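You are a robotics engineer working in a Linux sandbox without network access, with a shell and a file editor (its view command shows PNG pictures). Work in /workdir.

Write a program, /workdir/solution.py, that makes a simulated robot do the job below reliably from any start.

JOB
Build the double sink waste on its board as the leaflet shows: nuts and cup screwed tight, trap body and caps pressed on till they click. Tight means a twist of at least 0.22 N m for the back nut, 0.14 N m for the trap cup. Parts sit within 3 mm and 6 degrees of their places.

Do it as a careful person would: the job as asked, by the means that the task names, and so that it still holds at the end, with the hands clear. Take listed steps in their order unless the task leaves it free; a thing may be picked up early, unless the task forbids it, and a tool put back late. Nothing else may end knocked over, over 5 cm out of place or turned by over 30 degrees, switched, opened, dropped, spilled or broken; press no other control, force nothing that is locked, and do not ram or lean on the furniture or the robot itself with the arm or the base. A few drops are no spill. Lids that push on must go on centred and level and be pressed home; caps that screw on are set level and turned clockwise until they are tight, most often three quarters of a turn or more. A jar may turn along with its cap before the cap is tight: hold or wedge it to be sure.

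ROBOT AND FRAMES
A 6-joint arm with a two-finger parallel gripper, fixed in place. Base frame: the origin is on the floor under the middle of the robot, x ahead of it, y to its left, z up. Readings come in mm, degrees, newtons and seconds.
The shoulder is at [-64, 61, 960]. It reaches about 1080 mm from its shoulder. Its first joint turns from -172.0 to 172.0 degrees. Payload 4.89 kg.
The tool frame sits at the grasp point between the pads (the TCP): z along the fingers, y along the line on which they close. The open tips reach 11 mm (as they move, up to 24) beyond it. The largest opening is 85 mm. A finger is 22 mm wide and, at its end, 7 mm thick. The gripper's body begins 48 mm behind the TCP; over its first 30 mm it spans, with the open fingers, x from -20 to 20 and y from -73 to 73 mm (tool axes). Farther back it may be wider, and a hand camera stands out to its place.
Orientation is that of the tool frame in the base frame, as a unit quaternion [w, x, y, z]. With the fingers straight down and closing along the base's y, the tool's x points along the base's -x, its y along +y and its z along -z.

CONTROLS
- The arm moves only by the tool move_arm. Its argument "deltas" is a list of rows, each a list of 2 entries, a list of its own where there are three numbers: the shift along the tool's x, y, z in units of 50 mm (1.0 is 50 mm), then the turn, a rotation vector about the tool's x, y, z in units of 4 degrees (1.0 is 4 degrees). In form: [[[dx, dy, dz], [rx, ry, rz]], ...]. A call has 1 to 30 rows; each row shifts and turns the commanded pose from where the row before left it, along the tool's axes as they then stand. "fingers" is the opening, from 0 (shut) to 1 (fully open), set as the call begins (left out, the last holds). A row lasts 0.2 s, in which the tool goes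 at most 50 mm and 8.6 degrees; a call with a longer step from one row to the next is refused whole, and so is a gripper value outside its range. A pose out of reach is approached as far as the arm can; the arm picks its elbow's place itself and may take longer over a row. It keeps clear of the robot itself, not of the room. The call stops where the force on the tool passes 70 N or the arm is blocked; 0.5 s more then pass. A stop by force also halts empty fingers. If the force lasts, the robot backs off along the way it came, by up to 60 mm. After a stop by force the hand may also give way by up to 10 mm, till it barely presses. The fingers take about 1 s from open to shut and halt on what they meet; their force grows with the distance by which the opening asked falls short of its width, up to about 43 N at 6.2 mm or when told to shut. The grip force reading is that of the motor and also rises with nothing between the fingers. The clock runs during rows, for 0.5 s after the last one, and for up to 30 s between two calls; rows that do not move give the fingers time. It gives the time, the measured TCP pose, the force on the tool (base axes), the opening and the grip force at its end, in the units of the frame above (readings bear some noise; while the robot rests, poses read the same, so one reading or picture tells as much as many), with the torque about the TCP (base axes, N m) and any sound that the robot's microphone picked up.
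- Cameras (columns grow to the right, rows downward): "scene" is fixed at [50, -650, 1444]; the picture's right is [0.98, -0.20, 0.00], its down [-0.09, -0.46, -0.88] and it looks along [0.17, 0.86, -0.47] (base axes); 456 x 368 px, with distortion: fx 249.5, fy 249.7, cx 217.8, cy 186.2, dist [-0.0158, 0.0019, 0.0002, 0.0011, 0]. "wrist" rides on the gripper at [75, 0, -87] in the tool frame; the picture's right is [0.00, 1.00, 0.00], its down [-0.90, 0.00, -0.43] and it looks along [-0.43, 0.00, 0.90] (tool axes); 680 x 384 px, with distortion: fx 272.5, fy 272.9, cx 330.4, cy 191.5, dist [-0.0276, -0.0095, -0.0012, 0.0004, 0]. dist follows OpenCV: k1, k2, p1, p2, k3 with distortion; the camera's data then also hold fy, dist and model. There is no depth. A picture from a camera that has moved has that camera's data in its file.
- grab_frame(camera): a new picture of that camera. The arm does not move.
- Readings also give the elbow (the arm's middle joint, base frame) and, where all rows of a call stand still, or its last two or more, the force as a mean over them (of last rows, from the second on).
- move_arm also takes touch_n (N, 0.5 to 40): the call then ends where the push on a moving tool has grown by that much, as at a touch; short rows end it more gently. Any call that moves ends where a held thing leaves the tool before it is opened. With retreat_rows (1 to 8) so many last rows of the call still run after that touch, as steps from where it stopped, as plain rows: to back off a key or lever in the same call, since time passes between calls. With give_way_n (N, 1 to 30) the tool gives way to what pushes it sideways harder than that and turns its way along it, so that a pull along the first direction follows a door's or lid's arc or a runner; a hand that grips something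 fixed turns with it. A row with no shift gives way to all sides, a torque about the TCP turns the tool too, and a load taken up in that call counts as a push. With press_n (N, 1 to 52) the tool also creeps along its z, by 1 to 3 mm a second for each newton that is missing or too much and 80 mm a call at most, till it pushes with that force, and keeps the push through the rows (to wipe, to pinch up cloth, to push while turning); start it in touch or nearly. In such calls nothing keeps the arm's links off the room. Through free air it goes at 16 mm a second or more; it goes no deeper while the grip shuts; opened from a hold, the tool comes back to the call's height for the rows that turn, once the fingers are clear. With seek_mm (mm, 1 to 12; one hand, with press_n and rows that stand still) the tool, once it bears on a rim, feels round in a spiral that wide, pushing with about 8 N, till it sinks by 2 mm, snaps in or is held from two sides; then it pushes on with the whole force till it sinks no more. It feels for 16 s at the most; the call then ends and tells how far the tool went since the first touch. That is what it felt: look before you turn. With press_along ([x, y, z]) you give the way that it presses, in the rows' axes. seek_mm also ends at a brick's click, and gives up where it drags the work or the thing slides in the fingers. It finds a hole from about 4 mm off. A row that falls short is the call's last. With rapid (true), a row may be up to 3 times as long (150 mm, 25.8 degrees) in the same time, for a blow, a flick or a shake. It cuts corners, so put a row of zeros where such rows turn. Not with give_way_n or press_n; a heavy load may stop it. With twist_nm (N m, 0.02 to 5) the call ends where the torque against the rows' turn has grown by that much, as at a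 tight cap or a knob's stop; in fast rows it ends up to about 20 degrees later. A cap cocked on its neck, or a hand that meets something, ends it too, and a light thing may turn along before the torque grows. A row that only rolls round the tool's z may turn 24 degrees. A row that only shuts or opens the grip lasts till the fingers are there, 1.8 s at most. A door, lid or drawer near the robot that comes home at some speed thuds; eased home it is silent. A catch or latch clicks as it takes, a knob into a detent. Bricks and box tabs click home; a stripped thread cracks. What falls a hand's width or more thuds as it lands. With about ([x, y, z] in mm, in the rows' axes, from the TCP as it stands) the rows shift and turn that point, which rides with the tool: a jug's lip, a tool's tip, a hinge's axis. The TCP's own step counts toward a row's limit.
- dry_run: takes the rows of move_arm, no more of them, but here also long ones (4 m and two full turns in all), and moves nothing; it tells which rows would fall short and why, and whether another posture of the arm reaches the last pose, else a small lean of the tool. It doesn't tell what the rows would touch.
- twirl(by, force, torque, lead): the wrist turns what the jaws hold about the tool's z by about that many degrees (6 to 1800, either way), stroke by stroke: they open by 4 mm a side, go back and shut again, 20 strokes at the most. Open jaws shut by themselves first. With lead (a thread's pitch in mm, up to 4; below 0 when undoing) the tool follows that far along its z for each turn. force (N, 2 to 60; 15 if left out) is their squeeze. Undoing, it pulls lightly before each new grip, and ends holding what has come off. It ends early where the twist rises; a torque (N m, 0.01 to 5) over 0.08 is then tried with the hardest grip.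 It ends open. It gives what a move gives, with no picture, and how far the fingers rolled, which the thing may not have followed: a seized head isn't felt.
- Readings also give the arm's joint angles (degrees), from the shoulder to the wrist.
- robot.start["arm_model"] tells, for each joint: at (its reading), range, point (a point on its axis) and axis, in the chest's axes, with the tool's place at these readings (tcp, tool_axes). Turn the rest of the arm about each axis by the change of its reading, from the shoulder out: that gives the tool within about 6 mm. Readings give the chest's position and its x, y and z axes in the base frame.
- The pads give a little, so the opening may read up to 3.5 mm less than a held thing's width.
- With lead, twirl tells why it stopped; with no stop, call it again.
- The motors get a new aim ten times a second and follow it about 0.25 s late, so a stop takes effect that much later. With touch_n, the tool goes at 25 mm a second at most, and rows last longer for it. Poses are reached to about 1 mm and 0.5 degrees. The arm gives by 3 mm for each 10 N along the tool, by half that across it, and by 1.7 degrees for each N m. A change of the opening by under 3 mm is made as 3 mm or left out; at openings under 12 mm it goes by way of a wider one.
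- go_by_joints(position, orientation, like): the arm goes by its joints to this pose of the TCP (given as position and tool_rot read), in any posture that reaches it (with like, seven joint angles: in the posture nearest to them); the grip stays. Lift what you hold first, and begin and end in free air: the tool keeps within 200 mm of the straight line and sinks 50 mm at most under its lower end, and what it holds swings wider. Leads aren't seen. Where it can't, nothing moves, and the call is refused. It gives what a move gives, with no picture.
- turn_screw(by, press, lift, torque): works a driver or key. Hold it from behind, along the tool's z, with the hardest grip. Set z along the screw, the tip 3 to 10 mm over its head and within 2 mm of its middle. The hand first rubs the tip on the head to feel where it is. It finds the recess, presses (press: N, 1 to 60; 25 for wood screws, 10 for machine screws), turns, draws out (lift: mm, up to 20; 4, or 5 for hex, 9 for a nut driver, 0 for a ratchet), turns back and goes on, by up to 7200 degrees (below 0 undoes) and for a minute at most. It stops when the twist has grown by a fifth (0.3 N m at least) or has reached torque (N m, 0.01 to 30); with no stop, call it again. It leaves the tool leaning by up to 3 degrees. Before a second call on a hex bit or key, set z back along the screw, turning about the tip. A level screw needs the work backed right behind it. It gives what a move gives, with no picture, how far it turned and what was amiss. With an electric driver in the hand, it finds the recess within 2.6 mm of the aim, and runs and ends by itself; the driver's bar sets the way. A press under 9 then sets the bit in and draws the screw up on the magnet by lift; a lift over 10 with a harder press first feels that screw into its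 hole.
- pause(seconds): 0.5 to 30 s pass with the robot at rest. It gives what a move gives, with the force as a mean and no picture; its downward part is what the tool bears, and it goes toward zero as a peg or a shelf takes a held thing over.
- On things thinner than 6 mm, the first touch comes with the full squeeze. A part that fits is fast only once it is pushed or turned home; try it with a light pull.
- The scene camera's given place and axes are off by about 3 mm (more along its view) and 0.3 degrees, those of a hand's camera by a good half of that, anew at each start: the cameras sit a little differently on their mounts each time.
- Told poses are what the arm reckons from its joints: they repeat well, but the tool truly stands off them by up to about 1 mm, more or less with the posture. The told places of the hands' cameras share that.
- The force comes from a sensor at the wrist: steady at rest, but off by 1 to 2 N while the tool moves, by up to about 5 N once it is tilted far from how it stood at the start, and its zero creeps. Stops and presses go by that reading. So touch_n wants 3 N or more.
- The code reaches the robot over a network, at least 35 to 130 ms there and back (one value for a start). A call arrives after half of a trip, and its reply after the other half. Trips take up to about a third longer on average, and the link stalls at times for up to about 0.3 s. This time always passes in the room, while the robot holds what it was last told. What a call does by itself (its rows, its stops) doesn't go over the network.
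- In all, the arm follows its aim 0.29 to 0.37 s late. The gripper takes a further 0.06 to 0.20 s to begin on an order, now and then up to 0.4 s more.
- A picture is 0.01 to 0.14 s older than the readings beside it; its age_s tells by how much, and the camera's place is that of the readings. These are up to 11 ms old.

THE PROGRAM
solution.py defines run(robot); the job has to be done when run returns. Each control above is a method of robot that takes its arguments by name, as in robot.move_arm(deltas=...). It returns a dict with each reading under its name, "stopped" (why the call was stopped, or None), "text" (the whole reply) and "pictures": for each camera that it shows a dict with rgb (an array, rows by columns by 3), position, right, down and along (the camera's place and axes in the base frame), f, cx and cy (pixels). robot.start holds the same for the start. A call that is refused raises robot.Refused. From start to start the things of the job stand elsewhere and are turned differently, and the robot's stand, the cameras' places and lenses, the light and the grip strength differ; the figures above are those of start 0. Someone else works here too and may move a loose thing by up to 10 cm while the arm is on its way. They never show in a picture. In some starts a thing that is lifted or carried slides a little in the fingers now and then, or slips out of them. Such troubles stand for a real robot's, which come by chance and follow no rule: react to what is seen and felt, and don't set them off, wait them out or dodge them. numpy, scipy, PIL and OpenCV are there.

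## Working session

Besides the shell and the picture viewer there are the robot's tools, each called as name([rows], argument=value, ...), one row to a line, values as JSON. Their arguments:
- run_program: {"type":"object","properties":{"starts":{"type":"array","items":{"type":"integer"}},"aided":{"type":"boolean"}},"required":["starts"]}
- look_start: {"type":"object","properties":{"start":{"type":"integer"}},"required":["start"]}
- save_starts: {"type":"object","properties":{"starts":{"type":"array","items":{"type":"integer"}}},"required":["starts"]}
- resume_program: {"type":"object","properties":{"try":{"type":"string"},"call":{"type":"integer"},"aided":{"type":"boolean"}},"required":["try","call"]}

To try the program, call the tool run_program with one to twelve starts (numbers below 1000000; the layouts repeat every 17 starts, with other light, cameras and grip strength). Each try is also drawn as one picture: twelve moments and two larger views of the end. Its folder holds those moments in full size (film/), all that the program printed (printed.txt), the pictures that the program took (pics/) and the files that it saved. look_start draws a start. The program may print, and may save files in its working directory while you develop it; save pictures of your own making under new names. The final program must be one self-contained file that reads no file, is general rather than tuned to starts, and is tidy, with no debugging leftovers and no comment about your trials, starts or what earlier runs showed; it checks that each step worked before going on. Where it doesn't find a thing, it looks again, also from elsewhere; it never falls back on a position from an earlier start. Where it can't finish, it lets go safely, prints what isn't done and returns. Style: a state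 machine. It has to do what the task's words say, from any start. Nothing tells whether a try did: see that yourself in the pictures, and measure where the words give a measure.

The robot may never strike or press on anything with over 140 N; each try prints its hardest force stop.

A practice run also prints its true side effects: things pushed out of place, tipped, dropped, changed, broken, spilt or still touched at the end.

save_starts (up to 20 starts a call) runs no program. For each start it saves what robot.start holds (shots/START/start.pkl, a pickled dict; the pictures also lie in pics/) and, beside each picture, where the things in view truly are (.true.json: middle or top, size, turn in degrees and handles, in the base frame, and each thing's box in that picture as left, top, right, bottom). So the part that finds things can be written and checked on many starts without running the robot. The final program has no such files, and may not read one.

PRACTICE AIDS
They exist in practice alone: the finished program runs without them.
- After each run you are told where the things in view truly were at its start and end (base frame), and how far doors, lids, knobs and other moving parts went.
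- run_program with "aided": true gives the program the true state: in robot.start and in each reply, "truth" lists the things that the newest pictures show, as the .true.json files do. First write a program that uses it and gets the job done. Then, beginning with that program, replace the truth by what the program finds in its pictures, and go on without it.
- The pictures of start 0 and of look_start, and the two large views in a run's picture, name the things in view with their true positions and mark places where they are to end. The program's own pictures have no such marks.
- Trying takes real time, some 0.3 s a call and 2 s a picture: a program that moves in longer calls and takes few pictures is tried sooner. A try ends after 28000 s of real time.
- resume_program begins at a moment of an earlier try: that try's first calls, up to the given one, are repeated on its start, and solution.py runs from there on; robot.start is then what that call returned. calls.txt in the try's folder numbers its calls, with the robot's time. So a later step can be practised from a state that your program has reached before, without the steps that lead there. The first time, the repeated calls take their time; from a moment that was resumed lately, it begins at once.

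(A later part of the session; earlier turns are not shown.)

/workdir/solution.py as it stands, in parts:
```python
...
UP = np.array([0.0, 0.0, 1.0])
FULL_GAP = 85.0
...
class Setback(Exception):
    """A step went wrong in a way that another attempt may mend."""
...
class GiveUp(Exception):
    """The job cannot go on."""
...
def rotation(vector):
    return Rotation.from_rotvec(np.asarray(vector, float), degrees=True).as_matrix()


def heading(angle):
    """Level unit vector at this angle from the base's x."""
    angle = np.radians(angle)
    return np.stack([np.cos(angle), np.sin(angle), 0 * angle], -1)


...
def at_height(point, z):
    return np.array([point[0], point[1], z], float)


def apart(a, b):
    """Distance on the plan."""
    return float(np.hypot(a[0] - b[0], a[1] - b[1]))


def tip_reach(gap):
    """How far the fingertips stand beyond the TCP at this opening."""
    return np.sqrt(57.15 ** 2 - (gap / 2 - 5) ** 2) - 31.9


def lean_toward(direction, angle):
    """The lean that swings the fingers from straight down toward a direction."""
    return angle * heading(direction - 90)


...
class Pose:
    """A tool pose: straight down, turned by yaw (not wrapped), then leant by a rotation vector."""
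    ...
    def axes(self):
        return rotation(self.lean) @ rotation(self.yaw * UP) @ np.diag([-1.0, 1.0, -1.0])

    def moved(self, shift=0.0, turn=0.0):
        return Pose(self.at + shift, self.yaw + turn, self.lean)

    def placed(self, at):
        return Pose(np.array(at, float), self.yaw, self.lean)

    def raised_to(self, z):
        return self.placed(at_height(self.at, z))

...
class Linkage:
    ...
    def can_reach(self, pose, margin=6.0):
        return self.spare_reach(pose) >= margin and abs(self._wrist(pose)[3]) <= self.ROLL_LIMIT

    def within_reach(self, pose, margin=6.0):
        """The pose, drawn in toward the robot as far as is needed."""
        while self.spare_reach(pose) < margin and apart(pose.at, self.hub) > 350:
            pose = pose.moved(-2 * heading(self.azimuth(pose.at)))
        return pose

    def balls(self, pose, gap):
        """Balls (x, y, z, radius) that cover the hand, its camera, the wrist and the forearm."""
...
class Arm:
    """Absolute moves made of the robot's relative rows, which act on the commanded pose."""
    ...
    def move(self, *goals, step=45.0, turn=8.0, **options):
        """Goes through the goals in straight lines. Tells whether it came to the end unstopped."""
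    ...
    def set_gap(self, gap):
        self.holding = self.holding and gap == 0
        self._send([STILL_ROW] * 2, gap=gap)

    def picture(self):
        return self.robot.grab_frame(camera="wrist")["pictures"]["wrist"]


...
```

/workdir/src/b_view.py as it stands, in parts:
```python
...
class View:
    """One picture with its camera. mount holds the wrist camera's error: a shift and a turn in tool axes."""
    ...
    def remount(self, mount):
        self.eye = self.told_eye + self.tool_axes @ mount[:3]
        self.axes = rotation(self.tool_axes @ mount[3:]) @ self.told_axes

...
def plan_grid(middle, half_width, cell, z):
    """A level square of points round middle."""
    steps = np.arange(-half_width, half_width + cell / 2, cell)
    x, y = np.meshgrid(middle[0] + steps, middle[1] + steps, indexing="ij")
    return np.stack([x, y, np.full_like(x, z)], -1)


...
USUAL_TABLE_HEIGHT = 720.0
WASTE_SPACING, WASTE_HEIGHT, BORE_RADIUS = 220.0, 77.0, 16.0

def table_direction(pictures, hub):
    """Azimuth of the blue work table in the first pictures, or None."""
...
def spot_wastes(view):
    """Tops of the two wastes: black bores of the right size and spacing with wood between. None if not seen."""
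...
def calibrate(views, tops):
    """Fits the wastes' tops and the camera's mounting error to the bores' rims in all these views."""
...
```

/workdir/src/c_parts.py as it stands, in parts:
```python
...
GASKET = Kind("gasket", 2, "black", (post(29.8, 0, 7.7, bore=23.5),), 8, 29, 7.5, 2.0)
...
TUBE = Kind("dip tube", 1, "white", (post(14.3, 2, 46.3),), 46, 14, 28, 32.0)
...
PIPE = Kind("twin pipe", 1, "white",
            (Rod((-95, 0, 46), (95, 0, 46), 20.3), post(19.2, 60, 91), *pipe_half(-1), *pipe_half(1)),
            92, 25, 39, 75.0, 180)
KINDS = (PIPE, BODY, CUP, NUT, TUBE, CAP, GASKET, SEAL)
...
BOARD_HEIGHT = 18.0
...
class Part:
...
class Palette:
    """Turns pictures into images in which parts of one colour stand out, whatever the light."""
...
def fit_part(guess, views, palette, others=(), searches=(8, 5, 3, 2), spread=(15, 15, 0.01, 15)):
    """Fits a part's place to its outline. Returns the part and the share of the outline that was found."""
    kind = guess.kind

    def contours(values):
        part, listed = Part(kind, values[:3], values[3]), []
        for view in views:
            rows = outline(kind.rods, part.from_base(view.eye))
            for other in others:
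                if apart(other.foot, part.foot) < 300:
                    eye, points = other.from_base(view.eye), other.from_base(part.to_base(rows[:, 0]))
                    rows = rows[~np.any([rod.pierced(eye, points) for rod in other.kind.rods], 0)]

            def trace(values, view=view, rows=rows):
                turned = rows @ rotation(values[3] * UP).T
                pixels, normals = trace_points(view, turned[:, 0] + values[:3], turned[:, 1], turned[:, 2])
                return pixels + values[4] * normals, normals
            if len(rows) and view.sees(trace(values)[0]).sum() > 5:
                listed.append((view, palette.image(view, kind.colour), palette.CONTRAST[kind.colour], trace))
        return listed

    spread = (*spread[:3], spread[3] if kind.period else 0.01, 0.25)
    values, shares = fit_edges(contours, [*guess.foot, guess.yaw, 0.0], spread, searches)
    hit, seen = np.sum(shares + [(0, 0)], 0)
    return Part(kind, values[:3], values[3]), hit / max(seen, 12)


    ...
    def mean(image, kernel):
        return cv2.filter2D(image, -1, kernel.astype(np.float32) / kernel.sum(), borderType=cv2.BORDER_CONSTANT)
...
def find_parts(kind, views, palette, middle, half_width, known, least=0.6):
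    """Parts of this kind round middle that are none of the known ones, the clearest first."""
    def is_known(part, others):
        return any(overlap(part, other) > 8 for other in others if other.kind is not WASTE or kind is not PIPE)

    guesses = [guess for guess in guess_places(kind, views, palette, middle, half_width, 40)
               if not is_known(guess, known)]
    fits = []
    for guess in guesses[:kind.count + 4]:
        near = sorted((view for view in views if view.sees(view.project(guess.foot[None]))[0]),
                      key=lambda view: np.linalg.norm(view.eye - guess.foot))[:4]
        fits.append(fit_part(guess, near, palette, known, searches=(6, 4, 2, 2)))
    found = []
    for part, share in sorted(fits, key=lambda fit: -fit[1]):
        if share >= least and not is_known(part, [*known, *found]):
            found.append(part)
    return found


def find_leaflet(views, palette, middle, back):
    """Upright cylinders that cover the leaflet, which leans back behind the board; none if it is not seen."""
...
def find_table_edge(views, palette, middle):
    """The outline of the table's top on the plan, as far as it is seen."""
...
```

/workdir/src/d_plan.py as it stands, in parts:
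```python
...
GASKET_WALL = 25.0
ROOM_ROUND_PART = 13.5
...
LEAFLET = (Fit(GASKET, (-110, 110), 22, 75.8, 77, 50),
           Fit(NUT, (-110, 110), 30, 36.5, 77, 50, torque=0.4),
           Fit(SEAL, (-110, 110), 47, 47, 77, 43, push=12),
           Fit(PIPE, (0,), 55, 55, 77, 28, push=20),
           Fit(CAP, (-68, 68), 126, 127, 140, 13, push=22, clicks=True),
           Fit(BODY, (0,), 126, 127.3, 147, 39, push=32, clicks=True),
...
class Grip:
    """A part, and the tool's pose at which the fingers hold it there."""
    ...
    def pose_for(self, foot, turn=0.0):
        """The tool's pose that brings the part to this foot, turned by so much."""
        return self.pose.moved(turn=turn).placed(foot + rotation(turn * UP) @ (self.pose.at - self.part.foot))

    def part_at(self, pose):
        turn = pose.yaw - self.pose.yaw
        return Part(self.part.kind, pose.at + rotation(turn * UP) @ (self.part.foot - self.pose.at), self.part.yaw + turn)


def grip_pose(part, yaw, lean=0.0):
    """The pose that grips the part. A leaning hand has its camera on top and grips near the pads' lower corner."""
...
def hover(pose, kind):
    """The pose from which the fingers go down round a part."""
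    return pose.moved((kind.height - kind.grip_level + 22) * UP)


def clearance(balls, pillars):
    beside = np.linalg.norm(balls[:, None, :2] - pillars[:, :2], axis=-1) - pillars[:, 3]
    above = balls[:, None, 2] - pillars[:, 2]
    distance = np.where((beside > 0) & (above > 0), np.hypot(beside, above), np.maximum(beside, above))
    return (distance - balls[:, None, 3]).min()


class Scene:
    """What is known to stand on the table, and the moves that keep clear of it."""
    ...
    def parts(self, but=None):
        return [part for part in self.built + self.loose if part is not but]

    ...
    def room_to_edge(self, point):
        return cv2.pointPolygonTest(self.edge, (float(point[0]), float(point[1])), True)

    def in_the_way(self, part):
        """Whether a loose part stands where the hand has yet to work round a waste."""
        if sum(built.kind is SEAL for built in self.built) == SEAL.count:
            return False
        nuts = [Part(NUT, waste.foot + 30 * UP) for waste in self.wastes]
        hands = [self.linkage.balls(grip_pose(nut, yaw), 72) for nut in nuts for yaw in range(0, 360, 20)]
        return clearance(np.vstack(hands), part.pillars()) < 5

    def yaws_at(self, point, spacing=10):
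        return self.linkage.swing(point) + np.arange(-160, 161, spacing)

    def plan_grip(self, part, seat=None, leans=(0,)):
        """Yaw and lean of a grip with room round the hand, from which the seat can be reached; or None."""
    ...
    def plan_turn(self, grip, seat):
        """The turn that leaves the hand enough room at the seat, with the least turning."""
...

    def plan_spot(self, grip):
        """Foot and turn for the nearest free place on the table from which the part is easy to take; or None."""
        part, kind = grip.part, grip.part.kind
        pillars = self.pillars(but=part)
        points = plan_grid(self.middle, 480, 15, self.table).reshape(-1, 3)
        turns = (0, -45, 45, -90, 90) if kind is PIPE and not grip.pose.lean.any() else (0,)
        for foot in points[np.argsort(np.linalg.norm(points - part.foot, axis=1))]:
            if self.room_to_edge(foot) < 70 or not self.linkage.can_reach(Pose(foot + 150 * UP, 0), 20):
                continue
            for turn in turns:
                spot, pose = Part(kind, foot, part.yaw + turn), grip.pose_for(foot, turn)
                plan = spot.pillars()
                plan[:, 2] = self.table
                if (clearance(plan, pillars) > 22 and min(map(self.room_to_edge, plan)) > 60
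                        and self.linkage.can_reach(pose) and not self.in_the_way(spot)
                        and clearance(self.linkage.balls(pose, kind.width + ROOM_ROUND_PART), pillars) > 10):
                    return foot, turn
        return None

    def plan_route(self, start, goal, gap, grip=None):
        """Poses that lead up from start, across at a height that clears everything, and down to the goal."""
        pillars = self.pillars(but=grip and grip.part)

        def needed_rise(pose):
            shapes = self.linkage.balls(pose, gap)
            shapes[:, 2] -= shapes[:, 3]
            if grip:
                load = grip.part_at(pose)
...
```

```bash
cd /workdir; python - <<'E'
import re
p='src/d_plan.py'; s=open(p).read()
s=s.replace('''        return self.pose.moved(turn=turn).placed(foot + rotation(turn * UP) @ (self.pose.at - self.part.foot))
''','''        turned = rotation(turn * UP)
        return Pose(foot + turned @ (self.pose.at - self.part.foot), self.pose.yaw + turn, turned @ self.pose.lean)
''')
old=s[s.index("    def plan_spot"):s.index("    def plan_route")]
new='''    def plan_spot(self, grip):
        """Foot and turn for the nearest free place on the table from which the part is easy to take; or None."""
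        part, kind, linkage = grip.part, grip.part.kind, self.linkage
        pillars = self.pillars(but=part)
        points = plan_grid(self.middle, 480, 15, self.table).reshape(-1, 3)
        points = [foot for foot in points[np.argsort(np.linalg.norm(points - part.foot, axis=1))]
                  if self.room_to_edge(foot) > 60 and 450 < apart(foot, linkage.hub) < 880]
        for room in (38, 25, 12):
            for foot in points:
                swing = linkage.swing(foot) - linkage.swing(part.foot)
                for turn in (0, -45, 45, -90, 90) if kind is PIPE else (swing,):
                    spot, pose = Part(kind, foot, part.yaw + turn), grip.pose_for(foot, turn)
                    plan = spot.pillars() * (1, 1, 0, 1)
                    if (clearance(plan, pillars) > room and min(map(self.room_to_edge, plan)) > 55
                            and linkage.can_reach(pose) and not self.in_the_way(spot)
                            and clearance(linkage.balls(pose, kind.width + ROOM_ROUND_PART), pillars) > 10):
                        return foot, turn
        return None

'''
s=s.replace(old,new); open(p,'w').write(s)
E
cat > src/e_job.py <<'E'

# ---------------------------------------------------------------- the job

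SURVEY_STOPS = ((-30, 520, 0), (0, 520, 0), (30, 520, 0), (27, 780, 10), (9, 780, 10), (-9, 780, 10), (-27, 780, 10))
LEANS = (0, 10, 15, 20, 25, 30, 35, 40, 45, 50, 55)
MOST_SETBACKS = 10


class Job:
    """The state machine. Each state is a method that returns the next state; None ends the run."""

    def __init__(self, robot):
        self.robot = robot
        self.arm = Arm(robot)
        self.linkage = self.arm.linkage
        self.mount = np.zeros(6)
        self.steps = [(fit, side) for fit in LEAFLET for side in fit.sides]
        self.setbacks = 0
        self.scene = self.palette = self.overview = None
        self.part = self.grip = self.last_seen = None
        self.moving_aside = False

    def run(self):
        state = self.find_board
        while state:
            try:
                state = state()
            except Setback as setback:
                print(f"{state.__name__}: {setback}")
                self.setbacks += 1
                state = self.recover if self.setbacks <= MOST_SETBACKS and self.palette else self.finish
            except (GiveUp, self.robot.Refused) as reason:
                print(f"{state.__name__}: {reason}")
                state = self.finish if state != self.finish else None
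        for fit, _ in self.steps:
            print(f"not done: {fit.kind.name}")

    @property
    def fit(self):
        return self.steps[0][0]

    @property
    def seat(self):
        return self.scene.seat(*self.steps[0])

    # ------------------------------------------------------------ moving and looking

    def go(self, *goals, **options):
        if not self.arm.move(*goals, **options):
            raise Setback(f"the arm did not get through: {self.arm.stopped or 'out of reach'}")

    def travel(self, goal, gap=None):
        """Goes to the goal over everything in between, setting the opening on the way."""
        arm = self.arm
        grip = self.grip if arm.holding else None
        route = self.scene.plan_route(arm.aim, goal, max(arm.gap, gap or 0), grip)
        for k, pose in enumerate(route):
            if k == 1 or np.linalg.norm(pose.at - arm.aim.at) > 0.5:
                self.go(pose, step=30 if grip else 45, gap=gap if k == 1 else None)

    def lower(self, goal, touch=5, step=4):
        """Goes down to the goal, making up for the arm's slack. Tells whether something was met on the way."""
        arm = self.arm
        slack, turn = arm.aim.at - arm.pose.at, arm.aim.yaw - arm.pose.yaw
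        goal = goal.moved(slack, turn)
        return not arm.move(goal.raised_to(max(goal.at[2], arm.aim.at[2] - 3)), goal, step=step, touch_n=touch)

    def rise(self, height):
        arm = self.arm
        goal = arm.aim.raised_to(arm.pose.at[2] + height)
        while not self.linkage.can_reach(goal, 2) and goal.at[2] > arm.pose.at[2] + 5:
            goal = goal.moved(-5 * UP)
        self.go(goal, step=15)

    def look(self):
        return View(self.arm.picture(), self.arm.pose, self.arm.gap, self.mount)

    def polar(self, azimuth, radius, height, lean=0):
        at = at_height(self.linkage.hub + radius * heading(azimuth), USUAL_TABLE_HEIGHT + height)
        return Pose(at, azimuth, lean_toward(azimuth, lean))

    def look_round(self, skew=0):
        views = []
        for azimuth, radius, lean in SURVEY_STOPS:
            pose = self.polar(self.linkage.azimuth(self.scene.middle) + azimuth + skew, radius, 295, lean)
            if not views:
                self.travel(pose, FULL_GAP)
            self.go(pose)
            views.append(self.look())
        return views

    def look_down_on(self, point, height, skew=0):
        self.travel(self.linkage.within_reach(
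            Pose(at_height(point, self.scene.table + height), self.linkage.azimuth(point) + skew)), FULL_GAP)
        return self.look()

    def locate(self, part):
        """Puts right the place of a part that lies under the hand."""
        seen, share = fit_part(part, [self.look()], self.palette, self.scene.parts(but=part))
        if share < 0.5 or apart(seen.foot, part.foot) > 9:
            raise Setback(f"the {part.kind.name} is not where it was")
        shift = apart(seen.foot, part.foot)
        part.foot, part.yaw = seen.foot, seen.yaw
        return shift

    def feel_top(self, pose, top, gap, push=0.0):
        """Height of what the fingertips land on, given the expected top; None if there is nothing."""
        arm, reach = self.arm, tip_reach(gap)
        self.go(pose.raised_to(arm.aim.at[2]), gap=gap)
        if not (self.lower(pose.raised_to(top + reach + 5), step=5) or self.lower(pose.raised_to(top + reach - 5), 4, 2)):
            return None
        if push:
            arm.move(*[arm.aim] * 10, press_n=push)
        return arm.pose.at[2] - reach

    # ------------------------------------------------------------ states: finding things

    def find_board(self):
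        arm, linkage = self.arm, self.linkage
        start = linkage.azimuth(arm.pose.at)
        table = table_direction(self.robot.start["pictures"], linkage.hub)
        stops = [(skew, radius) for skew in (0, -15, 15, -35, 35, -60, 60, -90, 90) for radius in (720, 620)]
        self.go(arm.aim.raised_to(USUAL_TABLE_HEIGHT + 380), gap=FULL_GAP)
        for skew, radius in stops:
            azimuth = np.clip((start if table is None else table) + skew, -150, 150)
            here, reach = linkage.azimuth(arm.aim.at), apart(arm.aim.at, linkage.hub)
            self.go(*[self.polar(here + share * (azimuth - here), reach + share * (radius - reach), 380)
                      for share in np.linspace(0, 1, 2 + int(abs(azimuth - here) / 20))])
            self.overview = self.look()
            tops = spot_wastes(self.overview)
            if tops is not None and self.measure_board(tops):
                return self.survey
        raise GiveUp("the board is not to be seen")

    def measure_board(self, tops):
        """Looks at both wastes from close by and from three sides, then feels their height."""
        arm, back, views = self.arm, Scene(self.linkage, tops).back, []
        overhead = Pose(at_height(tops.mean(0), arm.aim.at[2]), back)
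        self.go(overhead)
        for point, height, turn in ((tops.mean(0), 110, 0), (tops[0], 70, 0), (tops[0], 70, -120), (tops[1], 70, -120),
                                    (tops[1], 70, 0), (tops[1], 70, 120), (tops[0], 70, 120), (tops[0], 70, 0)):
            self.go(Pose(point + height * UP, back + turn))
            views.append(self.look())
        tops, self.mount, share = calibrate(views, tops)
        rim = None
        if share > 0.7 and abs(apart(*tops) - WASTE_SPACING) < 3:
            rim = self.feel_top(Pose(tops[0], back + 90), tops[0][2] + 1, 26)
        self.go(arm.aim.raised_to(overhead.at[2]), gap=FULL_GAP)
        if rim is None:
            self.mount = np.zeros(6)
            return False
        self.mount[2] = tops[0][2] - (rim - BORE_DEPTH)
        tops[:, 2] = rim
        self.scene = Scene(self.linkage, tops)
        self.overview.remount(self.mount)
        self.palette = Palette(self.overview, np.array([self.scene.point(0, side, BOARD_HEIGHT) for side in range(-45, 46, 3)]))
        return True

    def survey(self):
        scene = self.scene
        views = self.look_round() + [self.overview]
        scene.leaflet = find_leaflet(views, self.palette, scene.middle, scene.back)
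        scene.edge = find_table_edge(views, self.palette, scene.middle)
        for kind in KINDS:
            self.gather(kind, views, scene.middle, 560)
        return self.choose

    def gather(self, kind, views, middle, half_width):
        """Adds the missing parts of this kind that the views show; doubtful ones get a closer look."""
        scene = self.scene
        for part, share in find_parts(kind, views, self.palette, middle, half_width, scene.parts(), 0.3):
            if sum(known.kind is kind for known in scene.parts()) >= kind.count:
                break
            if scene.room_to_edge(part.foot) < 0:
                continue
            if share < 0.85 or kind is TUBE:
                close = [self.look_down_on(part.foot, kind.height + 100, skew) for skew in (-45, 45)]
                part, share = fit_part(part, close, self.palette, scene.parts())
            if share > 0.6:
                scene.loose.append(part)

    def search(self):
        """Looks for a missing part: first where it was last seen, then all over the table."""
        scene, kind = self.scene, self.fit.kind if self.part is None else self.part.kind
        missing = kind.count - sum(known.kind is kind for known in scene.parts())
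        for attempt in range(4):
            if attempt == 0 and self.last_seen is not None:
                middle, half_width = self.last_seen, 200
                views = [self.look_down_on(middle, 230, skew) for skew in (-60, 60)]
            else:
                middle, half_width, views = scene.middle, 620, self.look_round((0, 0, 8, -8)[attempt])
            for level in (0, BOARD_HEIGHT):
                self.gather(kind, views, at_height(middle, scene.table + level), half_width)
                if kind.count - sum(known.kind is kind for known in scene.parts()) < missing:
                    self.part = self.last_seen = None
                    return self.choose
        raise GiveUp(f"the {kind.name} is not to be found")

    # ------------------------------------------------------------ states: building

    def choose(self):
        """Takes up a part that is in the way or too far off, else the one for the leaflet's next step."""
        scene = self.scene
        self.part = None
        if not self.steps:
            return self.finish
        awkward = [part for part in scene.loose if scene.in_the_way(part) or not scene.plan_grip(part)]
        wanted = [part for part in scene.loose if part.kind is self.fit.kind]
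        if not wanted:
            return self.search
        self.moving_aside = bool(awkward)
        self.part = min(awkward or wanted, key=lambda part: apart(part.foot, self.linkage.hub))
        return self.pick

    def pick(self):
        arm, scene, part, kind = self.arm, self.scene, self.part, self.part.kind
        plan = None if self.moving_aside else scene.plan_grip(part, self.seat)
        if not plan:
            self.moving_aside = True
            plan = scene.plan_grip(part, leans=LEANS)
        if not plan:
            raise GiveUp(f"there is no way to grip the {kind.name}")
        yaw, lean = plan
        self.last_seen = part.foot
        self.travel(hover(grip_pose(part, yaw, lean), kind), kind.width + ROOM_ROUND_PART)
        yaw -= part.yaw * (kind is PIPE)
        self.locate(part)
        yaw += part.yaw * (kind is PIPE)
        pose = grip_pose(part, yaw, lean)
        self.go(hover(pose, kind).moved(-10 * UP))
        if self.lower(pose, 6 + lean / 10, 5):
            raise Setback(f"the fingers met something on their way down to the {kind.name}")
        if self.locate(part) > 3:
            raise Setback(f"the {kind.name} has moved")
        arm.set_gap(0)
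        if abs(arm.gap - kind.width) > 2.5:
            raise Setback(f"the grip on the {kind.name} is {arm.gap} mm wide")
        across = arm.axes[:, 1]
        aside = GASKET_WALL if kind is GASKET else 0
        part.foot = part.foot + across * ((arm.pose.at - part.foot) @ across - aside)
        self.grip = Grip(part, Pose(arm.pose.at, arm.pose.yaw, pose.lean))
        arm.holding = True
        self.rise(25)
        return self.set_aside if self.moving_aside else self.put_on

    def let_go(self):
        kind = self.part.kind
        self.arm.set_gap(kind.width + (9 if kind is GASKET else ROOM_ROUND_PART - 2))
        self.rise(kind.height - kind.grip_level + 12)

    def set_aside(self):
        spot = self.scene.plan_spot(self.grip)
        if spot is None:
            raise GiveUp("there is no free place on the table")
        pose = self.grip.pose_for(*spot)
        self.travel(pose.moved(15 * UP))
        self.lower(pose.moved(-6 * UP), 5, 3)
        self.part.foot, self.part.yaw = at_height(self.grip.part_at(self.arm.pose).foot, self.scene.table), self.part.yaw + spot[1]
        self.let_go()
        return self.choose

    def put_on(self):
        arm, scene, fit, seat = self.arm, self.scene, self.fit, self.seat
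        home = self.grip.pose_for(seat.foot, scene.plan_turn(self.grip, seat))
        rest = home.moved((fit.rest - fit.home) * UP)
        self.travel(home.moved((fit.entry - fit.home + 20) * UP))
        self.go(home.moved((fit.entry - fit.home + 10) * UP), step=5)
        self.lower(rest.moved((0 if fit.kind is GASKET else -4) * UP), 5, 3)
        for _ in range(2):
            if arm.pose.at[2] > rest.at[2] + 2.5 and fit.kind is not GASKET:
                arm.move(*[arm.aim] * 3, press_n=8, seek_mm=5)
        if arm.pose.at[2] > rest.at[2] + 2.5:
            self.rise(fit.entry - fit.rest + 15)
            raise Setback(f"the {fit.kind.name} does not go on")
        self.last_seen = seat.foot
        if fit.torque:
            return self.screw
        self.let_go()
        return self.check

    def screw(self):
        """Turns the part clockwise, stroke by stroke, till it is tight."""
        arm, fit, seat = self.arm, self.fit, self.seat
        yaws = self.scene.yaws_at(seat.foot)
        first = grip_pose(Part(fit.kind, seat.foot + 1.5 * UP), yaws[-2])
        for _ in range(8):
            arm.set_gap(fit.kind.width + 11)
            self.go(first, turn=20)
            slack = arm.twist
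            arm.set_gap(0)
            if abs(arm.gap - fit.kind.width) > 2.5:
                raise Setback(f"the grip on the {fit.kind.name} is {arm.gap} mm wide")
            if arm.move(Pose(arm.aim.at, yaws[2]), press_n=4, twist_nm=0.12):
                continue
            while arm.twist - slack < fit.torque and arm.aim.yaw > yaws[0]:
                arm.move(arm.aim.moved(turn=-2.5))
            if arm.twist - slack >= fit.torque:
                self.let_go()
                return self.check
        self.let_go()
        raise Setback(f"the {fit.kind.name} does not get tight")

    def check(self):
        """Presses the part home with the fingertips, and feels whether its top is where it belongs."""
        arm, scene, fit, seat = self.arm, self.scene, self.fit, self.seat
        top = seat.foot[2] + fit.kind.height
        pose = Pose(seat.foot, arm.aim.yaw)
        for attempt in range(4):
            if fit.kind is GASKET:
                pose = pose.moved(turn=-60 * np.sign(pose.yaw - scene.back) * bool(attempt))
                self.feel_top(pose, scene.table + 47, 44)
                self.rise(8)
            felt = self.feel_top(pose, top, fit.feel_gap, fit.push + 8 * attempt * bool(fit.push))
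            clicked = arm.clicked
            self.rise(40 if fit.kind is GASKET else 10)
            if felt is None or felt < top - 2.5:
                break
            if felt < top + 2 and (clicked or not fit.clicks or attempt == 3):
                self.go(arm.aim.raised_to(max(arm.aim.at[2], scene.table + 115)))
                scene.loose.remove(self.part)
                scene.built.append(seat)
                self.steps.pop(0)
                self.setbacks, self.last_seen = 0, None
                return self.choose
        raise Setback(f"the {fit.kind.name} is not home")

    def recover(self):
        arm, part = self.arm, self.part
        if arm.holding:
            return self.set_aside
        if part is None:
            self.rise(40)
            return self.choose
        if arm.gap < 3 and "left the tool" in arm.stopped:
            self.last_seen = arm.pose.at
        arm.set_gap(max(arm.gap, part.kind.width + ROOM_ROUND_PART))
        self.rise(max(10, self.scene.table + 130 - arm.pose.at[2]))
        if part in self.scene.loose:
            self.scene.loose.remove(part)
        return self.search

    def finish(self):
        """Puts down whatever is still held and takes the hand clear."""
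        arm = self.arm
        try:
            if arm.holding:
                self.set_aside()
        except (Setback, GiveUp):
            arm.set_gap(self.part.kind.width + ROOM_ROUND_PART)
        arm.move(self.linkage.within_reach(arm.aim.raised_to(max(arm.aim.at[2], USUAL_TABLE_HEIGHT + 340))))
        return None


def run(robot):
    Job(robot).run()
E
python - <<'E'
p='/workdir/src/b_view.py'; s=open(p).read()
s=s.replace("WASTE_SPACING, WASTE_HEIGHT, BORE_RADIUS = 220.0, 77.0, 16.0","WASTE_SPACING, WASTE_HEIGHT = 220.0, 77.0\nBORE_RADIUS, BORE_DEPTH = 16.0, 1.5")
open(p,'w').write(s)
p='/workdir/src/c_parts.py'; s=open(p).read()
s=s.replace('''        if share >= least and not is_known(part, [*known, *found]):
            found.append(part)''','''        if share >= least and not is_known(part, known + [other for other, _ in found]):
            found.append((part, share))''')
s=s.replace('''"""Parts of this kind round middle that are none of the known ones, the clearest first."""''','''"""Parts of this kind round middle that are none of the known ones, with their shares, the clearest first."""''')
s=s.replace("hit / max(seen, 12)","hit / max(seen, 20)")
open(p,'w').write(s)
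E
cat > dev/hook.py <<'E'


# ---- development logging
import pickle, time as _time, traceback
np.set_printoptions(suppress=True,precision=1,linewidth=200)
LOG=[]; TR=open('trace.txt','w'); JOB=[None]; NCALL=[0]
def tr(*a): print(*a,file=TR,flush=True)
def _truth(o):
    J=JOB[0]; T=o.get('truth')
    if not T or J is None or J.part is None: return ''
    c=[t for t in T if t['name']==J.part.kind.name]
    return ' | '.join(f"{t['centre']} z{t['foot_top_z']} tilt {t['tilt']} yaw {t['yaw']}" for t in c)
def _picture(self):
    o=self.robot.grab_frame(camera='wrist'); P=o['pictures']['wrist']; NCALL[0]+=1
    J=JOB[0]
    LOG.append(dict(P,rgb=cv2.imencode('.png',P['rgb'])[1],at=self.pose.at.copy(),yaw=self.pose.yaw,lean=self.pose.lean.copy(),truth=o.get('truth'),gap=self.gap,tag=getattr(J,'_state',''),call=NCALL[0],holding=self.holding,
        part=J and J.part and (J.part.kind.name,J.part.foot.copy(),J.part.yaw)))
    tr(f'{NCALL[0]:4d} PIC {len(LOG)-1}',_truth(o)); return P
Arm.picture=_picture
_read0=Arm._read
def _read(self,o):
    _read0(self,o); self._o=o
Arm._read=_read
_send0=Arm._send
def _send(self,rows,gap=None,**kw):
    try: _send0(self,rows,gap,**kw)
    finally:
        o=self._o; NCALL[0]+=1
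        ex={k:v for k,v in o.items() if k not in('time_s','position','force','moment','finger_gap','finger_force','stopped','text','pictures','tool_rot','joint angles','elbow','chest position','chest axes','truth','arm_model',"joints allow a turn about the tool's z of",'mean force') and not k.startswith('stopped in')}
        st=self.stopped.replace('the force on the tool changed by as much as was asked','TOUCH').replace("; the commanded pose now lies on the row's line, as far along as the tool got",'').replace('; the commanded pose now is the measured one','').replace('; the commanded pose is now the measured one','').replace('stopped in ','')
        tr(f"{NCALL[0]:4d} {o['time_s']:6.1f} n{len(rows):<2d}",o['position'],f"y{self.pose.yaw:.1f} l{np.linalg.norm(self.pose.lean):.1f}",'F',self.force,f'Mz {self.twist} g {self.gap}',{**kw,**({} if gap is None else {'gap':gap})} or '',st,ex or '')
Arm._send=_send
def _wrap(name,state=True):
    f=getattr(Job,name)
    def g(self,*a,**k):
        JOB[0]=self
        if state: self._state=name; tr('==',name,self.part.kind.name if self.part else '',self.part.foot if self.part else '')
        try: r=f(self,*a,**k)
        except (Setback,GiveUp) as e:
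            if state: tr('!!',type(e).__name__,e)
            raise
        if not state: tr('   ->',name,r if not isinstance(r,float) else round(r,2), self.part.foot if self.part and name=='locate' else '')
        return r
    g.__name__=name; setattr(Job,name,g)
for _n in STATES: _wrap(_n)
for _n in ('locate','feel_top'): _wrap(_n,False)
_fit0=fit_part
def fit_part(guess,views,*a,**k):
    r=_fit0(guess,views,*a,**k)
    if 'searches' not in k: tr('   fit',guess.kind.name,r[0].foot,f'yaw {r[0].yaw:.1f} share {r[1]:.2f}')
    return r
def run(robot):
    J=Job(robot); JOB[0]=J
    try: J.run()
    except Exception: tr(traceback.format_exc()); print(traceback.format_exc())
    pickle.dump(dict(pics=LOG,mount=J.mount,tops=J.scene and np.array([w.foot+77*UP for w in J.scene.wastes]),model={k:robot.start[k] for k in('arm_model','chest position')}),open('log.pkl','wb'))
    print('calls',NCALL[0],'time',J.arm._o['time_s'],'cpu',round(_time.process_time()))
E
cat > dev/build.sh <<'E'
#!/bin/bash
cd /workdir; cat src/*.py > solution.py
if [ "$1" != final ]; then
python - <<'P' >> solution.py
import re
s=open('/workdir/src/e_job.py').read()
s=s[s.index('states: finding'):]
print('\nSTATES=',[n for n in re.findall(r'    def (\w+)\(self\)',s) if n not in ('let_go',)])
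P
cat dev/hook.py >> solution.py; fi
python -c "import ast;ast.parse(open('solution.py').read())"
E
chmod +x dev/build.sh; dev/build.sh; grep -n STATES= solution.py;  export OMP_NUM_THREADS=1 OPENBLAS_NUM_THREADS=1; timeout 550 python /tmp/pl.py | grep -v '^    gas r'
```

```text
1274:STATES= ['find_board', 'survey', 'search', 'choose', 'pick', 'set_aside', 'put_on', 'screw', 'check', 'recover', 'finish']
0 6s  edge [-216. -512.] [384. 640.]
    trap body way=False (-132, 10) room 67 from [ 88. 248.] to [  75. -315.] -39 z 893 n4
1 4s  edge [-216. -512.] [384. 640.]
    trap body way=False (-135, 25) room 66 from [121. 302.] to [ 195. -285.] -37 z 894 n4
2 4s  edge [-209. -512.] [384. 640.]
    trap body way=False (-132, 10) room 90 from [ 81. 342.] to [ 15. 315.] 1 z 833 n3
3 4s  edge [-208. -512.] [384. 640.]
    trap body way=False (-145, 10) room 36 from [155. 269.] to [ 60. 240.] 0 z 833 n3
4 4s  edge [-208. -512.] [384. 640.]
5 4s  edge [-208. -512.] [377. 640.]
6 11s  edge [-208. -512.] [376. 640.]
    twin pipe way=True (94, 0) room 20 from [-5. 65.] to [-120.  345.] -90 z 909 n3
    back nut way=False (-134, 10) room 66 from [172. 333.] to [ 15. 270.] 2 z 779 n3
7 5s  edge [-216. -512.] [376. 640.]
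    seal ring way=False (-124, 10) room 66 from [-110.  376.] to [-150.  330.] 0 z 773 n3
    trap body way=False (-134, 30) room 81 from [ 77. 323.] to [  75. -255.] -36 z 894 n4
8 4s  edge [-208. -512.] [376. 640.]
    trap body way=False (-131, 10) room 92 from [ 26. 361.] to [-45. 330.] 1 z 833 n3
9 4s  edge [-204. -515.] [379. 668.]
    trap body way=True (-33, 0) room 32 from [-39. 201.] to [-32. 244.] 3 z 837 n3
10 5s  edge [-216. -512.] [376. 640.]
    gasket way=False (-125, 30) room 48 from [  7. 382.] to [-150. -135.] -28 z 805 n3
    back nut way=False (-131, 10) room 45 from [ 11. 248.] to [ 195. -300.] -38 z 851 n3
    trap body way=False (-130, 45) room 25 from [172. 283.] to [ 120. -375.] -40 z 893 n4
11 3s  edge [-216. -512.] [376. 640.]
    trap body way=False (-137, 40) room 50 from [181. 329.] to [-60. 240.] 1 z 834 n3
12 4s  edge [-216. -512.] [376. 640.]
    seal ring way=False (-124, 25) room 16 from [118. 186.] to [-90. 210.] 8 z 778 n3
    back nut way=False (-116, 30) room 28 from [ 33. 306.] to [ 165. -285.] -37 z 852 n3
    trap body way=False (-125, 10) room 93 from [-89. 338.] to [-150.  285.] 0 z 833 n3
13 10s  edge [-208. -512.] [384. 640.]
    twin pipe way=True (6, 0) room 44 from [ 74. 105.] to [   0. -225.] -90 z 909 n3
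    back nut way=False (-132, 10) room 95 from [ 83. 331.] to [ 45. 285.] -1 z 779 n3
14 4s  edge [-208. -512.] [376. 640.]
15 5s  edge [-208. -512.] [376. 640.]
    trap body way=False (195, 10) room 28 from [165. 243.] to [-120.  435.] 20 z 833 n3
16 4s  edge [-208. -512.] [376. 640.]
    back nut way=False (-135, 20) room 72 from [117. 337.] to [-45. 330.] 5 z 780 n3
```

run_program(starts=[19], aided=true)

```text
start 19: the program ran to its end; ended at 708 s after 397 calls; force stops 0; side effects: none; picture: runs/024_start19/film.png
truly, at the start (base frame, mm): twin pipe middle [769.0, 387.0, 766.0], turned -85.0 degrees; gasket middle [553.0, 630.0, 724.0], turned -88.0 degrees; seal ring middle [569.0, 547.0, 724.0], turned -173.0 degrees; gasket middle [553.0, -62.0, 724.0], turned -94.0 degrees; seal ring middle [572.0, 93.0, 724.0], turned -67.0 degrees; dip tube middle [786.0, -50.0, 743.0], turned 33.0 degrees; back nut middle [512.0, 464.0, 727.0], turned 163.0 degrees; blanking cap middle [560.0, 312.0, 729.0], turned 20.0 degrees; back nut middle [531.0, 211.0, 727.0], turned -86.0 degrees; blanking cap middle [533.0, 385.0, 729.0], turned -99.0 degrees; trap body middle [754.0, 635.0, 754.0], turned -121.0 degrees; trap cup middle [669.0, -79.0, 744.0], turned -149.0 degrees
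truly, at the end (base frame, mm): twin pipe middle [661.0, 300.0, 821.0], turned -90.0 degrees; gasket middle [660.0, 190.0, 746.0], turned -91.0 degrees; dip tube middle [786.0, -50.0, 743.0], turned 33.0 degrees; back nut middle [660.0, 410.0, 757.0], turned 151.0 degrees; blanking cap middle [661.0, 232.0, 855.0], turned 20.0 degrees; back nut middle [660.0, 190.0, 757.0], turned -92.0 degrees; blanking cap middle [661.0, 368.0, 855.0], turned -100.0 degrees; trap body middle [667.0, 287.0, 880.0], turned -152.0 degrees; trap cup middle [669.0, -79.0, 744.0], turned -149.0 degrees; leaflet middle [924.0, 213.0, 853.0], turned -89.0 degrees
check: the arm did not get through: stopped in row 2: the held thing left the tool; the commanded pose is now the measured one
search: the trap body is not to be found
not done: trap body
not done: dip tube
not done: trap cup
calls 397 time 708.3 cpu 58
```

```bash
cd /workdir; cut -c1-170 runs/024_start19/trace.txt | sed -n '1,135p'
```

```text
== find_board  
   1    1.0 n1  [245.7, 359.3, 1100.0] y-0.1 l0.1 F [-0.2  0.2 -0.8] Mz 0.02 g 85.0 {'gap': 85.0}  
   2    6.2 n22 [762.2, 158.3, 1099.5] y12.6 l0.2 F [-0.1  0.1 -0.2] Mz 0.01 g 85.0   
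   3 PIC 0 
   4    8.2 n4  [659.4, 296.8, 1099.6] y-0.1 l0.2 F [-0.2  0.5 -0.6] Mz -0.01 g 85.0   
   5    9.9 n5  [660.5, 296.5, 907.2] y0.0 l0.2 F [0.1 0.3 0. ] Mz 0.02 g 85.0   
   6 PIC 1 
   7   12.3 n3  [660.8, 405.3, 866.3] y0.0 l0.0 F [ 0.   0.  -0.2] Mz 0.02 g 85.0   
   8 PIC 2 
   9   17.2 n15 [660.0, 406.4, 866.5] y-119.7 l0.1 F [ 0.   0.  -0.2] Mz 0.01 g 85.0   
  10 PIC 3 
  11   19.1 n5  [660.3, 185.9, 866.6] y-119.7 l0.3 F [-0.5  0.  -0.3] Mz 0.01 g 85.0   
  12 PIC 4 
  13   23.0 n15 [660.2, 186.0, 866.5] y0.2 l0.1 F [-0.2  0.5 -0.7] Mz 0.02 g 85.0   
  14 PIC 5 
  15   26.9 n15 [660.2, 185.9, 866.5] y119.9 l0.1 F [ 0.1  0.4 -0.2] Mz 0.0 g 85.0   
  16 PIC 6 
  17   29.7 n5  [660.8, 405.4, 866.9] y119.8 l0.1 F [ 0.   0.2 -0.6] Mz 0.01 g 85.0   
  18 PIC 7 
  19   34.6 n15 [659.9, 406.2, 866.9] y-0.1 l0.1 F [-0.5 -0.2 -0.6] Mz 0.0 g 85.0   
  20 PIC 8 
  21   39.4 n12 [661.2, 409.9, 866.6] y89.8 l0.1 F [-0.4  0.1  0. ] Mz 0.01 g 26.5 {'gap': 26}  
  22   42.0 n9  [661.5, 409.8, 826.8] y89.8 l0.1 F [-0.2 -0.3  0.1] Mz 0.03 g 26.5 {'touch_n': 5}  
  23   44.0 n6  [661.4, 409.5, 819.3] y90.3 l0.1 F [-0.5  0.3  0.2] Mz 0.04 g 26.5 {'touch_n': 4} row 6: TOUCH 
   -> feel_top 794.61 
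  24   46.2 n7  [661.3, 409.4, 1099.9] y90.3 l0.2 F [-0.3  0.5 -0.9] Mz -0.01 g 84.6 {'gap': 85.0}  
== survey  
  25   49.4 n12 [579.6, -32.3, 1099.9] y-3.3 l0.1 F [-0.7  0.4 -0.9] Mz 0.02 g 84.6 {'gap': 85.0}  
  26   50.6 n2  [579.4, -32.4, 1015.5] y-3.2 l0.1 F [-0.1  0.2 -0.3] Mz 0.04 g 84.6   
  27   51.5 n1  [579.3, -32.4, 1015.4] y-3.7 l0.1 F [-0.1  0.1  0.1] Mz 0.02 g 84.6   
  28 PIC 9 
  29   53.7 n6  [525.9, 231.7, 1014.9] y26.7 l0.2 F [ 0.1  0.4 -0.4] Mz 0.01 g 84.6   
  30 PIC 10 
  31   55.8 n6  [346.9, 433.7, 1014.7] y56.5 l0.4 F [-0.2  0.  -0.4] Mz 0.02 g 84.6   
  32 PIC 11 
  33   57.9 n6  [524.5, 627.1, 1015.0] y53.6 l9.8 F [-0.3  0.  -0.5] Mz 0.02 g 85.0   
  34 PIC 12 
  35   60.2 n6  [695.8, 452.6, 1014.4] y35.1 l10.3 F [-0.3  0.3 -0.7] Mz 0.01 g 84.6   
  36 PIC 13 
  37   62.3 n6  [804.0, 234.1, 1014.7] y17.4 l9.8 F [-0.1 -0.1 -1.3] Mz 0.01 g 84.6   
  38 PIC 14 
  39   64.6 n6  [839.9, -7.3, 1015.0] y-0.5 l10.2 F [ 0.   0.5 -1.2] Mz 0.0 g 84.6   
  40 PIC 15 
  41   74.0 n9  [770.6, 386.6, 1014.7] y-16.6 l0.3 F [-0.4  0.1 -0.4] Mz 0.03 g 84.6 {'gap': 85.0}  
  42   75.4 n3  [770.4, 386.7, 909.0] y-16.6 l0.2 F [-0.2  0.2  0.2] Mz 0.04 g 84.6   
  43 PIC 16 
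  44   78.7 n12 [770.5, 386.5, 909.1] y73.6 l0.1 F [-0.2 -0.1  0.1] Mz 0.03 g 85.0 {'gap': 85.0}  
  45 PIC 17 
   fit twin pipe [770.3 386.9 717.6] yaw 95.4 share 0.89
  46   86.1 n10 [714.0, 614.7, 909.8] y-1.9 l0.3 F [-0.1 -0.1 -0.3] Mz 0.02 g 85.0 {'gap': 85.0}  
  47   87.1 n1  [716.9, 617.4, 885.3] y-1.8 l0.2 F [ 0.   0.  -0.5] Mz 0.04 g 85.0   
  48 PIC 18 
  49   90.4 n12 [716.9, 617.6, 885.4] y88.3 l0.2 F [-0.3  0.1 -0.6] Mz 0.02 g 85.0 {'gap': 85.0}  
  50 PIC 19 
   fit trap body [742.8 642.2 717.6] yaw 38.4 share 0.61
  51   97.2 n18 [788.2, -52.5, 884.7] y-49.1 l0.1 F [-0.5  0.5 -0.2] Mz 0.03 g 84.6 {'gap': 85.0}  
  52   98.2 n1  [788.5, -52.6, 863.5] y-48.9 l0.1 F [ 0.1  0.5 -0.3] Mz 0.04 g 84.6   
  53 PIC 20 
  54  101.5 n12 [788.4, -52.3, 863.0] y41.1 l0.2 F [ 0.  -0.2  0. ] Mz 0.02 g 85.0 {'gap': 85.0}  
  55 PIC 21 
   fit dip tube [787.  -51.  717.6] yaw -0.0 share 0.88
== choose  
== pick trap body [742.8 642.2 717.6]
  56  109.4 n22 [739.0, 639.2, 863.4] y-131.5 l10.0 F [-0.4 -0.2 -1.1] Mz 0.01 g 63.2 {'gap': 63.0}  
  57  110.4 n1  [739.8, 639.3, 831.2] y-131.5 l10.2 F [-0.4  0.1 -1. ] Mz 0.02 g 63.2   
  58 PIC 22 [754.0, 635.0, 754.0] z[720.0, 788.0] tilt 0 yaw -121.0
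   fit trap body [743.1 643.1 717.6] yaw 38.5 share 0.53
   -> locate 0.98 [743.1 643.1 717.6]
  59  111.5 n1  [740.6, 639.9, 821.1] y-131.5 l10.2 F [-0.6 -0.3 -1. ] Mz 0.03 g 63.2   
  60  113.3 n5  [740.1, 640.4, 799.7] y-132.0 l9.8 F [-0.5 -0.2 -0.6] Mz 0.04 g 62.8 {'touch_n': 7.0}  
  61 PIC 23 [754.0, 635.0, 754.0] z[720.0, 788.0] tilt 0 yaw -121.0
   fit trap body [743.2 643.  717.6] yaw 39.2 share 0.51
   -> locate 0.12 [743.2 643.  717.6]
  62  115.5 n2  [740.1, 640.5, 799.8] y-132.0 l9.7 F [-0.4 -0.  -0.2] Mz 0.03 g 49.9 {'gap': 0}  
  63  116.6 n2  [740.1, 640.5, 824.9] y-132.0 l9.8 F [-0.6  0.1 -1.6] Mz -0.01 g 49.9   
== set_aside trap body [742.9 643.3 717.6]
  64  118.1 n3  [688.9, 596.8, 825.2] y-132.5 l9.9 F [-0.2 -0.1 -1.2] Mz 0.03 g 49.9   
  65  119.0 n1  [688.4, 596.8, 814.7] y-132.5 l9.7 F [-0.1 -0.1 -0.8] Mz 0.02 g 49.9   
  66  121.5 n8  [688.7, 597.0, 799.8] y-132.5 l10.3 F [-0.5  0.   0.4] Mz 0.05 g 49.9 {'touch_n': 5} row 8: TOUCH 
  67  123.0 n2  [688.7, 596.9, 799.8] y-132.5 l10.3 F [-0.4 -0.1 -0.1] Mz 0.03 g 61.2 {'gap': 61.0}  
  68  124.2 n2  [688.6, 596.9, 820.6] y-132.5 l10.3 F [-0.3 -0.5 -1.1] Mz 0.01 g 61.2   
== choose trap body [691.6 599.7 717.6]
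== pick gasket [553.6 -63.  717.6]
  69  126.5 n1  [688.4, 597.1, 826.7] y-132.5 l10.3 F [ 0.  -0.5 -0.7] Mz 0.02 g 61.2   
  70  130.7 n17 [555.4, -38.1, 826.8] y-3.0 l0.1 F [ 0.4  0.1 -0.2] Mz 0.02 g 21.1 {'gap': 21.0}  
  71  131.8 n2  [555.5, -37.7, 772.8] y-3.1 l0.2 F [ 0.1  0.2 -0.2] Mz 0.03 g 21.1   
  72 PIC 24 [553.0, 630.0, 724.0] z[720.0, 728.0] tilt 0 yaw -88.0 | [553.0, -62.0, 724.0] z[720.0, 728.0] tilt 0 yaw -94.0
   fit gasket [554.  -63.  717.6] yaw -0.0 share 1.00
   -> locate 0.46 [554.  -63.  717.6]
  73  133.0 n1  [555.7, -37.8, 762.8] y-2.6 l0.1 F [-0.4 -0.1 -0.3] Mz 0.02 g 21.1   
  74  134.6 n4  [555.5, -38.9, 744.9] y-3.1 l0.1 F [ 0.2 -0.2 -0.5] Mz 0.03 g 21.1 {'touch_n': 6.0}  
  75 PIC 25 [553.0, 630.0, 724.0] z[720.0, 728.0] tilt 0 yaw -88.0 | [553.0, -62.0, 724.0] z[720.0, 728.0] tilt 0 yaw -94.0
   fit gasket [554.1 -62.8 717.6] yaw -0.0 share 0.88
   -> locate 0.27 [554.1 -62.8 717.6]
  76  136.5 n2  [555.5, -38.9, 744.4] y-3.1 l0.1 F [ 0.2 -0.2  0.2] Mz 0.03 g 8.6 {'gap': 0}  
  77  137.7 n2  [555.6, -39.1, 769.1] y-3.1 l0.1 F [ 0.   0.1 -0.7] Mz 0.02 g 8.6   
== put_on gasket [554.  -63.9 717.6]
  78  139.1 n3  [554.9, -38.6, 841.3] y-3.1 l0.2 F [-0.4  0.1 -0.7] Mz 0.03 g 8.6   
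  79  141.9 n10 [662.8, 215.1, 841.3] y-3.1 l0.1 F [-0.2  0.4 -0.5] Mz 0.02 g 8.6   
  80  143.1 n2  [663.1, 215.0, 831.8] y-3.1 l0.1 F [ 0.1  0.2 -0.5] Mz 0.03 g 8.6   
  81  144.9 n5  [662.9, 215.0, 820.0] y-3.1 l0.1 F [-0.1  0.  -0.7] Mz 0.03 g 8.6 {'touch_n': 5}  
  82  146.4 n2  [662.9, 215.0, 820.1] y-3.1 l0.1 F [-0.1  0.  -0.3] Mz 0.02 g 16.4 {'gap': 16.5}  
  83  147.6 n2  [662.7, 215.0, 837.9] y-3.1 l0.1 F [ 0.1  0.2 -0.8] Mz 0.03 g 16.4   
== check gasket [554.  -63.9 717.6]
  84  149.3 n1  [661.5, 189.9, 837.8] y-3.1 l0.1 F [-0.1  0.1 -0.8] Mz 0.03 g 44.5 {'gap': 44}  
  85  152.2 n10 [661.5, 189.7, 796.3] y-3.1 l0.0 F [ 0.1 -0.1  0.2] Mz 0.04 g 44.5 {'touch_n': 5} row 10: TOUCH 
   -> feel_top 773.64 
  86  153.2 n1  [661.3, 189.9, 804.7] y-3.1 l0.1 F [ 0.2 -0.2 -0.9] Mz 0.0 g 44.5   
  87  154.3 n1  [661.3, 189.9, 804.8] y-3.1 l0.1 F [ 0.2 -0.1 -0.8] Mz 0.0 g 50.3 {'gap': 50}  
  88  155.9 n7  [661.4, 189.9, 794.7] y-3.1 l0.0 F [-0.1  0.1 -1. ] Mz 0.01 g 50.3 {'touch_n': 5} row 5: TOUCH 
   -> feel_top 773.06 
  89  157.3 n3  [661.3, 189.9, 834.6] y-3.1 l0.1 F [ 0.2 -0.6 -0.8] Mz -0.01 g 50.3   
  90  159.7 n8  [661.4, 189.9, 834.7] y56.9 l0.1 F [ 0.1 -0.3 -1. ] Mz 0.01 g 44.5 {'gap': 44}  
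  91  162.2 n9  [661.5, 189.0, 792.4] y56.9 l0.3 F [-0.1 -0.1 -0.2] Mz 0.02 g 44.5 {'touch_n': 5}  
  92  163.9 n6  [661.0, 189.9, 787.7] y56.9 l0.3 F [ 0.3 -0.1 -0.4] Mz 0.04 g 44.5 {'touch_n': 4} row 5: TOUCH 
   -> feel_top 765.04 
  93  164.9 n1  [661.3, 190.0, 796.2] y56.9 l0.1 F [ 0.1 -0.3 -0.9] Mz 0.01 g 44.5   
  94  166.1 n1  [661.2, 190.1, 796.3] y56.9 l0.4 F [ 0.2  0.1 -0.6] Mz 0.02 g 50.3 {'gap': 50}  
  95  167.8 n5  [660.8, 188.9, 773.8] y56.9 l0.4 F [ 0.   0.2 -0.6] Mz 0.04 g 50.3 {'touch_n': 5}  
  96  169.3 n6  [661.8, 190.0, 771.2] y56.9 l0.1 F [-0.8 -0.5  1.8] Mz 0.01 g 50.3 {'touch_n': 4} row 4: TOUCH 
   -> feel_top 749.56 
  97  170.7 n3  [661.2, 189.8, 811.1] y56.9 l0.1 F [ 0.3  0.5 -0.6] Mz 0.01 g 50.3   
  98  171.7 n1  [661.3, 190.1, 832.4] y56.9 l0.1 F [-0.3 -0.2 -1.1] Mz -0.01 g 50.3   
== choose gasket [554.  -63.9 717.6]
== pick gasket [554.5 630.4 717.6]
  99  176.5 n11 [534.1, 644.8, 833.1] y52.5 l0.2 F [ 0.3 -0.2 -0.3] Mz 0.02 g 21.1 {'gap': 21.0}  
 100  178.6 n2  [533.2, 646.0, 773.4] y52.5 l0.2 F [ 0.5 -0.1 -0.1] Mz 0.03 g 21.1   
 101 PIC 26 [553.0, 630.0, 724.0] z[720.0, 728.0] tilt 0 yaw -88.0 | [660.0, 190.0, 746.0] z[742.0, 750.0] tilt 0 yaw -91.0
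   fit gasket [554.1 630.8 717.6] yaw -0.0 share 0.96
   -> locate 0.6 [554.1 630.8 717.6]
 102  179.7 n1  [534.4, 645.8, 762.3] y52.5 l0.2 F [-0.3  0.1  0.1] Mz 0.03 g 21.1   
 103  181.3 n4  [534.7, 645.8, 744.9] y52.5 l0.2 F [-0.1  0.2 -0.5] Mz 0.04 g 21.1 {'touch_n': 6.0}  
 104 PIC 27 [553.0, 630.0, 724.0] z[720.0, 728.0] tilt 0 yaw -88.0 | [660.0, 190.0, 746.0] z[742.0, 750.0] tilt 0 yaw -91.0
   fit gasket [554.1 630.6 717.6] yaw -0.0 share 0.77
   -> locate 0.17 [554.1 630.6 717.6]
```

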